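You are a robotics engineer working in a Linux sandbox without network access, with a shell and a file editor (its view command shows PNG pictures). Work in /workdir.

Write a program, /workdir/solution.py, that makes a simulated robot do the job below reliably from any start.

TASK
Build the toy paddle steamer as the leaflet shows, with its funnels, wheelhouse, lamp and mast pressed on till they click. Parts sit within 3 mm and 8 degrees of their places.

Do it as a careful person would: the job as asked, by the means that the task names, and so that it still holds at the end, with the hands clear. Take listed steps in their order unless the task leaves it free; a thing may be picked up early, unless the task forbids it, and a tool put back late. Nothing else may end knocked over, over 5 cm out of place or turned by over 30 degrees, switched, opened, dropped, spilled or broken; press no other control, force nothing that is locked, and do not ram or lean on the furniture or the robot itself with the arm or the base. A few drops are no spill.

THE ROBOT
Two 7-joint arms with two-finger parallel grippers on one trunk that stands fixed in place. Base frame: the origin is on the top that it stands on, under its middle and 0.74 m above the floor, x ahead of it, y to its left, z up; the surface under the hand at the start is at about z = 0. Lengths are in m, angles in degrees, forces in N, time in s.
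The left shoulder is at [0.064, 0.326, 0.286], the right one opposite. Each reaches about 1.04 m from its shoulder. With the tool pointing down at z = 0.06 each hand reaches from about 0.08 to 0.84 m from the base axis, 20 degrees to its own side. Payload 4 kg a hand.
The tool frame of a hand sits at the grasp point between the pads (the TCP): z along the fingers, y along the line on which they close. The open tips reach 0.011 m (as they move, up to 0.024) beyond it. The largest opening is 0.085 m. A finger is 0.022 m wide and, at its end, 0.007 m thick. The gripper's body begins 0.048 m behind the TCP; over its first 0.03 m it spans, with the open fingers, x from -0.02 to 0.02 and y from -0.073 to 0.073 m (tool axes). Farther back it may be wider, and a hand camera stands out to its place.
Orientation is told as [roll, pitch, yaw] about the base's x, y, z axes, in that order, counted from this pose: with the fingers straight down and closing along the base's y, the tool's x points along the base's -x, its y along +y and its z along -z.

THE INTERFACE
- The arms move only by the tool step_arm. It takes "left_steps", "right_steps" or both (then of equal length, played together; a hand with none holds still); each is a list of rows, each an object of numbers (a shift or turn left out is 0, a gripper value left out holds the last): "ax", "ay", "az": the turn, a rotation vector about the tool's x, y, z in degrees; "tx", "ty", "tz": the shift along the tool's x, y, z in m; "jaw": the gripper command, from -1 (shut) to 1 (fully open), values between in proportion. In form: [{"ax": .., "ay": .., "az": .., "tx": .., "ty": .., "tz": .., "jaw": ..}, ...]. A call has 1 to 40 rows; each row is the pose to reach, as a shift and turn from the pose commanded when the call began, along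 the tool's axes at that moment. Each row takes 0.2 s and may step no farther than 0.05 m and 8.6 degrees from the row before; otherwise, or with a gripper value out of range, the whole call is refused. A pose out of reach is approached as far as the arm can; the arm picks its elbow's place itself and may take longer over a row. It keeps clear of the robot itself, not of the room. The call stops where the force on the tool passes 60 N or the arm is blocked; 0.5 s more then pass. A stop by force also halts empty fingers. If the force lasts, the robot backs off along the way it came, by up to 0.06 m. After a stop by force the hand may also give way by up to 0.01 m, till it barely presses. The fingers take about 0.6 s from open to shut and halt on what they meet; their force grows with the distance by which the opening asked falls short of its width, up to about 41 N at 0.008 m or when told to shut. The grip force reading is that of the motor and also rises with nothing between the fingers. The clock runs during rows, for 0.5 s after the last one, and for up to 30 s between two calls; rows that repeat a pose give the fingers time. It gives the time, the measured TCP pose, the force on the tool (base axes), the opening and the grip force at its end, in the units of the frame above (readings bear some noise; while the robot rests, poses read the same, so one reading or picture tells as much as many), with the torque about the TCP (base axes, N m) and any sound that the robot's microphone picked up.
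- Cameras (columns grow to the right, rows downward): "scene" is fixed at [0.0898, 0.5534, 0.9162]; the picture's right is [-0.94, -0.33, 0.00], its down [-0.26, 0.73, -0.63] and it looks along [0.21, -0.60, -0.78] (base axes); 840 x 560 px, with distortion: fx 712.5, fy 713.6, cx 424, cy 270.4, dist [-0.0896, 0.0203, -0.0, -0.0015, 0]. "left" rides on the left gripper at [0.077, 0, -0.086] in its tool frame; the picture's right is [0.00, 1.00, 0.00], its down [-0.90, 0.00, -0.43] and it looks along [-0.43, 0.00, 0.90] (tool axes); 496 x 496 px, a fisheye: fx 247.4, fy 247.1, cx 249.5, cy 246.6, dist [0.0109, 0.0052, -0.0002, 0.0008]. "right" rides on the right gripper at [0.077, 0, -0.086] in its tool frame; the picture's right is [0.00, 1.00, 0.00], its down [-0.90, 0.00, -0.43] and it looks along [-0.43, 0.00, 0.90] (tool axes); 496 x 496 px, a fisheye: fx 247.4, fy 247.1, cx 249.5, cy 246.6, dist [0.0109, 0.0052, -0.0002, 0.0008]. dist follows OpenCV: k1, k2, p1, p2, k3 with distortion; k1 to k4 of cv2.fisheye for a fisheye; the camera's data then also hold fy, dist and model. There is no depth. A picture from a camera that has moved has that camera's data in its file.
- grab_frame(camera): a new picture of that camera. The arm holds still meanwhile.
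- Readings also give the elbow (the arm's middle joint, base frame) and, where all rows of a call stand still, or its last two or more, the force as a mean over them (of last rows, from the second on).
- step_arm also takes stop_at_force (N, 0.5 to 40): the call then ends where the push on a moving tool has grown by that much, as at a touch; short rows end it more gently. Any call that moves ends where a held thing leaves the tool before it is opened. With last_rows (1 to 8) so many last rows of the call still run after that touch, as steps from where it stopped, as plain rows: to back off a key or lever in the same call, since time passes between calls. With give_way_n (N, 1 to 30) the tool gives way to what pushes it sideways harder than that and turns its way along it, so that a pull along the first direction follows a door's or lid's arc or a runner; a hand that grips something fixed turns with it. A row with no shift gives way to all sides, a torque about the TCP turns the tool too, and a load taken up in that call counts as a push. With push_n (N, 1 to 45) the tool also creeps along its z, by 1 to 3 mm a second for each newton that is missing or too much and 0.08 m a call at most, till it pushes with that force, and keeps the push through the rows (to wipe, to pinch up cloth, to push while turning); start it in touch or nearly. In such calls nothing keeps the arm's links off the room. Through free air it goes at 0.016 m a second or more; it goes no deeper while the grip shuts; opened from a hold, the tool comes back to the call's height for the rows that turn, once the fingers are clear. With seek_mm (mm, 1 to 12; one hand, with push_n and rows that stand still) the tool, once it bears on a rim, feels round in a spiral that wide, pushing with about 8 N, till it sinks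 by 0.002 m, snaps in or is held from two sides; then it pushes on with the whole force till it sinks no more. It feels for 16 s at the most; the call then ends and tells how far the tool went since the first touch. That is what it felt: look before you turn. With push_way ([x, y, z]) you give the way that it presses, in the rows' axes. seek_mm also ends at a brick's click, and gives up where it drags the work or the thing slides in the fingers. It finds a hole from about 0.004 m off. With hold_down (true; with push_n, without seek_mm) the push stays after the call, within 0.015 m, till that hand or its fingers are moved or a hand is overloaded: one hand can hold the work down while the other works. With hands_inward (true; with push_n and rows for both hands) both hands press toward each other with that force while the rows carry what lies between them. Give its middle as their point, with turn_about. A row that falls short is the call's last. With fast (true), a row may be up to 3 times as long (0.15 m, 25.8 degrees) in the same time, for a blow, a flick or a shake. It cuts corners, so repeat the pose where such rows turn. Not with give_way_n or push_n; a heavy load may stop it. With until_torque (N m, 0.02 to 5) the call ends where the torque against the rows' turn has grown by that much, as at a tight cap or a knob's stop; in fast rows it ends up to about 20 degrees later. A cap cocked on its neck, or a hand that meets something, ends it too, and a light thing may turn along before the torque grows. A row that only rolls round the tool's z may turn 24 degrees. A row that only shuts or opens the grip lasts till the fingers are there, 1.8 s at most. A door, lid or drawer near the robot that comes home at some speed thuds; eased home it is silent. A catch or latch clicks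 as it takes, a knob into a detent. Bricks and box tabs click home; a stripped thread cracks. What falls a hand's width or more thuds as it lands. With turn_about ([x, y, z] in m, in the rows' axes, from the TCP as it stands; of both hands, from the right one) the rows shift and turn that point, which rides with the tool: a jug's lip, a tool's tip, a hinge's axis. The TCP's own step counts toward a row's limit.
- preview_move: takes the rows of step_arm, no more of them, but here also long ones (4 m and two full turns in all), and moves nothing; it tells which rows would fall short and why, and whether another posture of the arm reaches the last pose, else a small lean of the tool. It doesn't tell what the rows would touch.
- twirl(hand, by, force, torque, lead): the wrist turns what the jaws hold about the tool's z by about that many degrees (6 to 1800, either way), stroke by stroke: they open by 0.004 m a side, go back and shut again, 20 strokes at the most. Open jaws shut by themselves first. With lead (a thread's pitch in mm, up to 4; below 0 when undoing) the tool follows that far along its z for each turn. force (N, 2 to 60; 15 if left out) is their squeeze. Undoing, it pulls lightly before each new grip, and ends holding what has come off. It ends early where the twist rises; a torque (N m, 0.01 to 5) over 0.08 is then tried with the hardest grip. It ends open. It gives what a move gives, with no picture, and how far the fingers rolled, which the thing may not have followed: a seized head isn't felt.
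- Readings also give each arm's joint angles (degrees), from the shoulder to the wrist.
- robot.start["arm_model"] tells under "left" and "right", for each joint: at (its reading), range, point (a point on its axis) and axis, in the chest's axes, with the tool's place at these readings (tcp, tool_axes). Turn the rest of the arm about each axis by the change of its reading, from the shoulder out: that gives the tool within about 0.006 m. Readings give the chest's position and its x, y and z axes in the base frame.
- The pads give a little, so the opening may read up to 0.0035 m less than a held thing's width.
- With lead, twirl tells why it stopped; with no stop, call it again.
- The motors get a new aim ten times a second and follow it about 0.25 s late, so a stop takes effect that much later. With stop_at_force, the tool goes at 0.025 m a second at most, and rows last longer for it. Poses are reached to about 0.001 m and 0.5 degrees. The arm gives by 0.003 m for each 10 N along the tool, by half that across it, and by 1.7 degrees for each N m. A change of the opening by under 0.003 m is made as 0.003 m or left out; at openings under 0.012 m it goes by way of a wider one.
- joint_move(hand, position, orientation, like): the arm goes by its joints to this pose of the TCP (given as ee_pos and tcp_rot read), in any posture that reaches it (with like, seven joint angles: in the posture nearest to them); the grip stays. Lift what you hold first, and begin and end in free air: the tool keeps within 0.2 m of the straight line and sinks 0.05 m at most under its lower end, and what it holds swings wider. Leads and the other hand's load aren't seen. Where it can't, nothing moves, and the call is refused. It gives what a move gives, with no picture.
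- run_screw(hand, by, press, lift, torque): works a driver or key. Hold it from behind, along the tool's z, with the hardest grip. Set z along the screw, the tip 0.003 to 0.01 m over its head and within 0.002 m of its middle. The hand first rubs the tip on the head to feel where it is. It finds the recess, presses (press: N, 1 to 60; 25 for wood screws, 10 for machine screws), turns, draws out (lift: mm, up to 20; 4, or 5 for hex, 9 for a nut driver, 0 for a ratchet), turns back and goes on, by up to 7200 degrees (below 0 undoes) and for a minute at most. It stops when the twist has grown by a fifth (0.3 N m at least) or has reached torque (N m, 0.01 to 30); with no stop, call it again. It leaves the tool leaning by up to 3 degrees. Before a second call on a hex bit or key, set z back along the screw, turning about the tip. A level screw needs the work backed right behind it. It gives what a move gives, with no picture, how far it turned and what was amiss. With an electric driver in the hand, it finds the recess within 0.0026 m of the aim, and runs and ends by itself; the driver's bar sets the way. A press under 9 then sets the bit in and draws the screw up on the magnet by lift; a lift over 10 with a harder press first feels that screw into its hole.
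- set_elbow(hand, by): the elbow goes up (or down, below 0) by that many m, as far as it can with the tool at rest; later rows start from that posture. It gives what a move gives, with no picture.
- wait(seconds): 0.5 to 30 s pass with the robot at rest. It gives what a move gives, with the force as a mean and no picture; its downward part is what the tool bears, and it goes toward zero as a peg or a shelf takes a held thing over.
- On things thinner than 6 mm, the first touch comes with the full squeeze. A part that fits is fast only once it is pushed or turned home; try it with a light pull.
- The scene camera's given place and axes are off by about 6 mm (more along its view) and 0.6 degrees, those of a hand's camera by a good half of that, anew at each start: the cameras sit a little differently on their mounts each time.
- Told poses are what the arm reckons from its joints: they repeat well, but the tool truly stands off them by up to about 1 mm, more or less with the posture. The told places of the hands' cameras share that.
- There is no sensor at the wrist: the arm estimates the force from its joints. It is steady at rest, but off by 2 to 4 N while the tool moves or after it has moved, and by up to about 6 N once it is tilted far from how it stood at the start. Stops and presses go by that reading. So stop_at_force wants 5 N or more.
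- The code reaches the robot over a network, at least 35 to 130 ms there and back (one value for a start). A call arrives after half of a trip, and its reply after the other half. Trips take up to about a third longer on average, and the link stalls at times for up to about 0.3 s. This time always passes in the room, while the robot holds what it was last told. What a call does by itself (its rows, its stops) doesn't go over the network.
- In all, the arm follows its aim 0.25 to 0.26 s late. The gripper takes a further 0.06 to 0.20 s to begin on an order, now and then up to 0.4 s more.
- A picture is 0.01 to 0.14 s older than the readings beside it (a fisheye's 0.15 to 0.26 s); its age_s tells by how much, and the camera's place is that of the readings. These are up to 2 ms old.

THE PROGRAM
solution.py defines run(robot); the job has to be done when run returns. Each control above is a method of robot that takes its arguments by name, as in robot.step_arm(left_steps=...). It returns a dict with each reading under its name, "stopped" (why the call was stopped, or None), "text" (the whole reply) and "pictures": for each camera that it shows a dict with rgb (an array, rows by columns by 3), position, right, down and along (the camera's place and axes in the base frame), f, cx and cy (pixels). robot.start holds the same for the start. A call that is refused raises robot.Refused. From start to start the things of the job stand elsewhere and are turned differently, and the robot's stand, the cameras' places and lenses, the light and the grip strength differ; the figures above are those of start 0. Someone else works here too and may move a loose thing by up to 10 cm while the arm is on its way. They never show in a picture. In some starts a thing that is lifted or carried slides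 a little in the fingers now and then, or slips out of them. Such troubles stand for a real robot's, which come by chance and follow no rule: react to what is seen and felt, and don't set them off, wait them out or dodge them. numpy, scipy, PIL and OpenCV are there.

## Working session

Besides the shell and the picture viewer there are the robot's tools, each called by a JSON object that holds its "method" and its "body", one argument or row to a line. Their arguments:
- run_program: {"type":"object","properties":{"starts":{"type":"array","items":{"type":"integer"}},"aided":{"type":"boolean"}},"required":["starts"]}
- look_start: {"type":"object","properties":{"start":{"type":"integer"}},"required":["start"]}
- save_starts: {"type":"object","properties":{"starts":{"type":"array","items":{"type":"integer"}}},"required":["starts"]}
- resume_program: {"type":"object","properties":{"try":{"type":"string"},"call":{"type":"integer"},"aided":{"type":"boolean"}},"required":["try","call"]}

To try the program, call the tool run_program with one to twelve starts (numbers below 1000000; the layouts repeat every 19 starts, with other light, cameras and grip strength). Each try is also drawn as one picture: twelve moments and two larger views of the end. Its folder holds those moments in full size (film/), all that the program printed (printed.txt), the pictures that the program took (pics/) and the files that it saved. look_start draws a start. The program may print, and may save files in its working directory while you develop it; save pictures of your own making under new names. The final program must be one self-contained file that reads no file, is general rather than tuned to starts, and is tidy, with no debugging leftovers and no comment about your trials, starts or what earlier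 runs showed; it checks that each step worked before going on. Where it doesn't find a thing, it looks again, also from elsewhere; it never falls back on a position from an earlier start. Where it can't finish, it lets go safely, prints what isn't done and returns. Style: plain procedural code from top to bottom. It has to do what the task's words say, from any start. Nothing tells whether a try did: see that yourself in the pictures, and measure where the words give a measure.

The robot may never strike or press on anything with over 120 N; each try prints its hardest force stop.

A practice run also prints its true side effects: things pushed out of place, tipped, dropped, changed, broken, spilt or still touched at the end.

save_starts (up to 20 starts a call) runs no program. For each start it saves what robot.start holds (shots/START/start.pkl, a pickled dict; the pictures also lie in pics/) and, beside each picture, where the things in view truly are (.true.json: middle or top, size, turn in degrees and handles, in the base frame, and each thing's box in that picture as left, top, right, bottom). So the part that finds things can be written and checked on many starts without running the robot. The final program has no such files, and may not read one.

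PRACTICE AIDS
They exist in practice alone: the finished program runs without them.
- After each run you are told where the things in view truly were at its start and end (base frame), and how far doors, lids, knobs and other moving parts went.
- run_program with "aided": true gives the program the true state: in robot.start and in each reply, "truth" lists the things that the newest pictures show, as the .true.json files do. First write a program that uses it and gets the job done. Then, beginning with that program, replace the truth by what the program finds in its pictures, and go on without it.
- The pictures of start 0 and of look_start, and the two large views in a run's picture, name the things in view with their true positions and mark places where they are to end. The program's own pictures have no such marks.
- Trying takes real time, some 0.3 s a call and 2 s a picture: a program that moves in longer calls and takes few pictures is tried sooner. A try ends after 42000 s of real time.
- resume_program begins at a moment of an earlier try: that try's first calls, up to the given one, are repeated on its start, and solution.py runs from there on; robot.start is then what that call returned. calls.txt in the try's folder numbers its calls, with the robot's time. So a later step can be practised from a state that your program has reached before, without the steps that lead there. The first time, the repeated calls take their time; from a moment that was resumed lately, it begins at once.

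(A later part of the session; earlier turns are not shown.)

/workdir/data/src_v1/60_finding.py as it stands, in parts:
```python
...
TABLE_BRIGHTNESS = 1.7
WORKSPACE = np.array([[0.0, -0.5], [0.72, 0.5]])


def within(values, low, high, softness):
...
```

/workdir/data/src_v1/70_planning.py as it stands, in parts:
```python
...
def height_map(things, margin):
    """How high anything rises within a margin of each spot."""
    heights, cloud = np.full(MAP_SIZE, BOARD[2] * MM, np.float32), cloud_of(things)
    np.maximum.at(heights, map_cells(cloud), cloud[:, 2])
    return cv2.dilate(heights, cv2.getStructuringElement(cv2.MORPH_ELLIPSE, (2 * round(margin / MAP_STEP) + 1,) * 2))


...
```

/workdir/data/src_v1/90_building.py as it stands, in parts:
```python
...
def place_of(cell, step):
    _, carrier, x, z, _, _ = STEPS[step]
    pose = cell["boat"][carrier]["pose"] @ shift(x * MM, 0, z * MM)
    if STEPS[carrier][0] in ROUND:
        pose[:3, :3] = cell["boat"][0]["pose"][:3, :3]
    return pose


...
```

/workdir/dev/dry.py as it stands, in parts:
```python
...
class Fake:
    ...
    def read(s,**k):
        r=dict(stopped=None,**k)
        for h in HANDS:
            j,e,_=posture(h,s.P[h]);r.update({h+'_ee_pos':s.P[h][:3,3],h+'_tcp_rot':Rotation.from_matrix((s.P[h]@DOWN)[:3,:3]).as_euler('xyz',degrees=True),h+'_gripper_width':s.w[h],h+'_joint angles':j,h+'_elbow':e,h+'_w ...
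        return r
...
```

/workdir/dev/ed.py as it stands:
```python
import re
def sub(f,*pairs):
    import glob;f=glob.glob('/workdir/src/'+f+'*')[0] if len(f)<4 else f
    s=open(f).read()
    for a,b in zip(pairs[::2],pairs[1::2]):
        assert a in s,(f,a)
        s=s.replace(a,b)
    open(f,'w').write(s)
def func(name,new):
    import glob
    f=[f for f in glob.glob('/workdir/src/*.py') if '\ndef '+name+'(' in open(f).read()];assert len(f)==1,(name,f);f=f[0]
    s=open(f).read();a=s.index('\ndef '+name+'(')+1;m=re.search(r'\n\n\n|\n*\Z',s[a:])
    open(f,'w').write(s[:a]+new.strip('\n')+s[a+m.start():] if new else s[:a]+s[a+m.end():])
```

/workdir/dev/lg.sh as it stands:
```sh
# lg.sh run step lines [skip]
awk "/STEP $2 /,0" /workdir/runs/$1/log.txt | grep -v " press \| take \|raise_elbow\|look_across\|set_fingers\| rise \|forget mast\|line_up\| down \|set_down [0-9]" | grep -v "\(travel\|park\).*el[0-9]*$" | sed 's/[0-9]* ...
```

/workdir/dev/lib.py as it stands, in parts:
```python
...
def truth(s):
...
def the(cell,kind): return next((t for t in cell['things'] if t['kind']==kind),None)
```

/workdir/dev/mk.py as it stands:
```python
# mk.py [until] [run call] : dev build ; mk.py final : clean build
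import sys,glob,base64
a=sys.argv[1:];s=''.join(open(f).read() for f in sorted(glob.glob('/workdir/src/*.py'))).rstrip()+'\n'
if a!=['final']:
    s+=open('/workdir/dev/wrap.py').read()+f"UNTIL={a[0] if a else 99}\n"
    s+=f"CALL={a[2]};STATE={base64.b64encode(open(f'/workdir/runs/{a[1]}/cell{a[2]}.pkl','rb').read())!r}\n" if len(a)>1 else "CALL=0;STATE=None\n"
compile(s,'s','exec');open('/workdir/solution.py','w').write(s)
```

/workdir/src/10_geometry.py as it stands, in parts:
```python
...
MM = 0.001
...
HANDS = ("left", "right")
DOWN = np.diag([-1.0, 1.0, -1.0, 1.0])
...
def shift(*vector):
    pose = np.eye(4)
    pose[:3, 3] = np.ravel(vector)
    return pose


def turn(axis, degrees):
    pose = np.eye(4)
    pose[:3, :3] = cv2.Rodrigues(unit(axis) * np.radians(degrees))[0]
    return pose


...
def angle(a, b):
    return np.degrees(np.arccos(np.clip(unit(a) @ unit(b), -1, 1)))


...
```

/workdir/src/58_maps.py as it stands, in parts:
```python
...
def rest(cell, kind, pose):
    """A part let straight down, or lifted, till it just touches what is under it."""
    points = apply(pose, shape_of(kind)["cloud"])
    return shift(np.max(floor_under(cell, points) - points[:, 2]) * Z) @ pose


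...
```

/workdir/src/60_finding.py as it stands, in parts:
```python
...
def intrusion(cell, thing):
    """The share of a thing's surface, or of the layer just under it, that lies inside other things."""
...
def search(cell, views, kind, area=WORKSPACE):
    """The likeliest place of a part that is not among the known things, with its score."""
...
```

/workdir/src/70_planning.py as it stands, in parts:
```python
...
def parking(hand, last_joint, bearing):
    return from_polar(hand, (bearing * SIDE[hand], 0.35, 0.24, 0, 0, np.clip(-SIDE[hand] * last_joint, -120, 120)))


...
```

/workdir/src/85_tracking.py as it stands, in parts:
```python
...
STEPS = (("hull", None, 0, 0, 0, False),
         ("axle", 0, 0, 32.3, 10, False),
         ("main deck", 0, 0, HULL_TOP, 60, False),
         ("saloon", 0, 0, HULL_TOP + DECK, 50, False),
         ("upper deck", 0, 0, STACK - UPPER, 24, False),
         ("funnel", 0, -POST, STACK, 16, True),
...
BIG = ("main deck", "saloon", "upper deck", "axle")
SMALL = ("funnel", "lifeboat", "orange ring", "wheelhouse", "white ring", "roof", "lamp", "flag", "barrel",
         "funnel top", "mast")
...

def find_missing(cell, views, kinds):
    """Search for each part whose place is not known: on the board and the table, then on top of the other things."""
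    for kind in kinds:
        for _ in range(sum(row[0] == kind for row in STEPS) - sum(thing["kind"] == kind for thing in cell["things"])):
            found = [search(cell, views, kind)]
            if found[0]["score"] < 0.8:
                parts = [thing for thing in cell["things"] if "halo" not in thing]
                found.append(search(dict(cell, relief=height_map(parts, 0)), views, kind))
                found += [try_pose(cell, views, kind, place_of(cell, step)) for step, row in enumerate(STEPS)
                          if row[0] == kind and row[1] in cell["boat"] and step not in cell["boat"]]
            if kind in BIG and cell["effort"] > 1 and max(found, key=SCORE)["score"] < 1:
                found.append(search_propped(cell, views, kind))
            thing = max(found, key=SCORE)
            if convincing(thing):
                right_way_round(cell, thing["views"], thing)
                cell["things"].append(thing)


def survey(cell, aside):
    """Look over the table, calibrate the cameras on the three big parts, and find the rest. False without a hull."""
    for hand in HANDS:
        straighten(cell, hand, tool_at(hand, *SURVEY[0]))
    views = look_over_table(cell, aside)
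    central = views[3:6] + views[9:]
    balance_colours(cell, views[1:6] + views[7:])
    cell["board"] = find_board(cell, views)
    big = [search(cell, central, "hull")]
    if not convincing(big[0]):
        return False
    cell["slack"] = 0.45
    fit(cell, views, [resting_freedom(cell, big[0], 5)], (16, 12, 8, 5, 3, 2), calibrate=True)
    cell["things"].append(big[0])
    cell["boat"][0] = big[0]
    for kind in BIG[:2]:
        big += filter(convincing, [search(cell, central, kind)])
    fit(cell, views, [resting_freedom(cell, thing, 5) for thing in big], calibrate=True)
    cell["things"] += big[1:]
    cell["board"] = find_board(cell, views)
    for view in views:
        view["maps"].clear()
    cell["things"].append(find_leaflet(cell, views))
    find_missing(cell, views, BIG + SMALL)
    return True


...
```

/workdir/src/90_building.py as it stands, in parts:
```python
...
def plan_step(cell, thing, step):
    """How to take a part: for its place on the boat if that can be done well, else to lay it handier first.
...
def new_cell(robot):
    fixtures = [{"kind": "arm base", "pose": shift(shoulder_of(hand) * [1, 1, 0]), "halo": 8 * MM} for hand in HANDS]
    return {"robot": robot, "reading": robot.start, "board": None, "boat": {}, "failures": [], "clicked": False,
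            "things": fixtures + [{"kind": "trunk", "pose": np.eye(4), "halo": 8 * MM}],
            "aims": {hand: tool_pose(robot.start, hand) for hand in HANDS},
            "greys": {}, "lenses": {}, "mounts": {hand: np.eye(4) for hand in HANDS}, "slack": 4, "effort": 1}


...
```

{"method": "run_program", "body": {
  "starts": [138,139]
}}

```text
start 138: the program ran to its end; ended at 1300 s after 581 calls; force stops 0; side effects: none; picture: runs/028_start138/film.png
truly, at the start (base frame, m): paddle wheel axle middle [0.23, 0.195, 0.037], turned -90.0 degrees; main deck middle [0.405, -0.025, 0.025], turned -90.0 degrees; boat saloon middle [0.216, -0.028, 0.022], turned -103.0 degrees; upper deck middle [0.239, -0.331, 0.018], turned -92.0 degrees; funnel top middle [0.434, 0.346, 0.012], turned -42.0 degrees; funnel top middle [0.519, -0.265, 0.006], turned -102.0 degrees; wheelhouse roof middle [0.408, 0.25, 0.014], turned 61.0 degrees; lifeboat middle [0.235, -0.205, 0.016], turned 80.0 degrees; lifebuoy ring middle [0.197, 0.08, 0.014], turned 60.0 degrees; lifebuoy ring middle [0.382, -0.192, 0.014], turned -11.0 degrees; cargo barrel middle [0.38, -0.351, 0.019], turned -121.0 degrees; boat flag middle [0.379, -0.4, 0.01], turned 31.0 degrees; boat funnel middle [0.365, 0.153, 0.021], turned -100.0 degrees; boat funnel middle [0.297, -0.203, 0.021], turned 62.0 degrees; boat wheelhouse middle [0.133, 0.274, 0.019], turned -180.0 degrees; boat lamp middle [0.339, 0.369, 0.008], turned -153.0 degrees
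truly, at the end (base frame, m): paddle wheel axle middle [0.306, -0.004, 0.041], turned -90.0 degrees; main deck middle [0.306, -0.023, 0.065], turned -90.0 degrees; boat saloon middle [0.304, -0.004, 0.072], turned 90.0 degrees; upper deck middle [0.304, -0.003, 0.094], turned -90.0 degrees; funnel top middle [0.304, 0.018, 0.137], turned -167.0 degrees; funnel top middle [0.304, -0.026, 0.137], turned -151.0 degrees; wheelhouse roof middle [0.304, -0.059, 0.125], turned 128.0 degrees; lifeboat middle [0.303, 0.052, 0.101], turned 90.0 degrees; lifebuoy ring middle [0.305, 0.088, 0.073], turned 23.0 degrees; cargo barrel middle [0.306, -0.101, 0.069], turned 122.0 degrees; boat flag middle [0.306, -0.122, 0.129], turned -91.0 degrees; boat funnel middle [0.305, 0.018, 0.117], turned -45.0 degrees; boat funnel middle [0.305, -0.026, 0.117], turned -150.0 degrees; boat wheelhouse middle [0.304, -0.059, 0.116], turned -90.0 degrees; boat lamp middle [0.304, -0.059, 0.139], turned -63.0 degrees; boat mast middle [0.306, -0.134, 0.101], turned -54.0 degrees
The steamer is built.

start 139: the program ran to its end; ended at 1358 s after 516 calls; force stops 0; side effects: none; picture: runs/028_start139/film.png
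truly, at the start (base frame, m): paddle wheel axle middle [0.41, 0.234, 0.037], turned 89.0 degrees; main deck middle [0.405, -0.025, 0.025], turned -90.0 degrees; boat saloon middle [0.201, -0.053, 0.022], turned 65.0 degrees; upper deck middle [0.164, -0.311, 0.018], turned -86.0 degrees; funnel top middle [0.061, 0.239, 0.006], turned -137.0 degrees; funnel top middle [0.27, -0.375, 0.015], turned 138.0 degrees; wheelhouse roof middle [0.416, 0.335, 0.014], turned -152.0 degrees; lifeboat middle [0.205, -0.155, 0.016], turned -90.0 degrees; lifebuoy ring middle [0.264, 0.144, 0.014], turned -100.0 degrees; lifebuoy ring middle [0.27, -0.22, 0.014], turned -90.0 degrees; cargo barrel middle [0.448, -0.274, 0.019], turned -143.0 degrees; boat flag middle [0.376, -0.359, 0.019], turned 108.0 degrees; boat funnel middle [0.405, 0.18, 0.032], turned -90.0 degrees; boat funnel middle [0.362, -0.208, 0.021], turned -36.0 degrees; boat wheelhouse middle [0.287, 0.364, 0.015], turned 102.0 degrees; boat lamp middle [0.247, 0.234, 0.017], turned -132.0 degrees
truly, at the end (base frame, m): paddle wheel axle middle [0.306, -0.004, 0.041], turned 90.0 degrees; main deck middle [0.306, -0.024, 0.065], turned -90.0 degrees; boat saloon middle [0.306, -0.004, 0.072], turned -90.0 degrees; upper deck middle [0.306, -0.005, 0.094], turned -90.0 degrees; funnel top middle [-0.038, 0.244, 0.006], turned -136.0 degrees; funnel top middle [0.305, 0.018, 0.137], turned 158.0 degrees; wheelhouse roof middle [0.416, 0.335, 0.014], turned -152.0 degrees; lifeboat middle [0.205, -0.155, 0.016], turned -90.0 degrees; lifebuoy ring middle [0.264, 0.144, 0.014], turned -100.0 degrees; lifebuoy ring middle [0.27, -0.22, 0.014], turned -90.0 degrees; cargo barrel middle [0.448, -0.274, 0.019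], turned -144.0 degrees; boat flag middle [0.376, -0.359, 0.019], turned 108.0 degrees; boat funnel middle [0.305, 0.017, 0.117], turned -123.0 degrees; boat funnel middle [0.305, -0.027, 0.117], turned -135.0 degrees; boat wheelhouse middle [0.287, 0.364, 0.015], turned 102.0 degrees; boat lamp middle [0.246, 0.232, 0.017], turned -126.0 degrees
Not done: funnel top not fitted, wheelhouse not fitted, roof not fitted, lifeboat not fitted, lamp not fitted, orange ring not fitted, white ring not fitted, barrel not fitted, mast not fitted, flag not fitted
```

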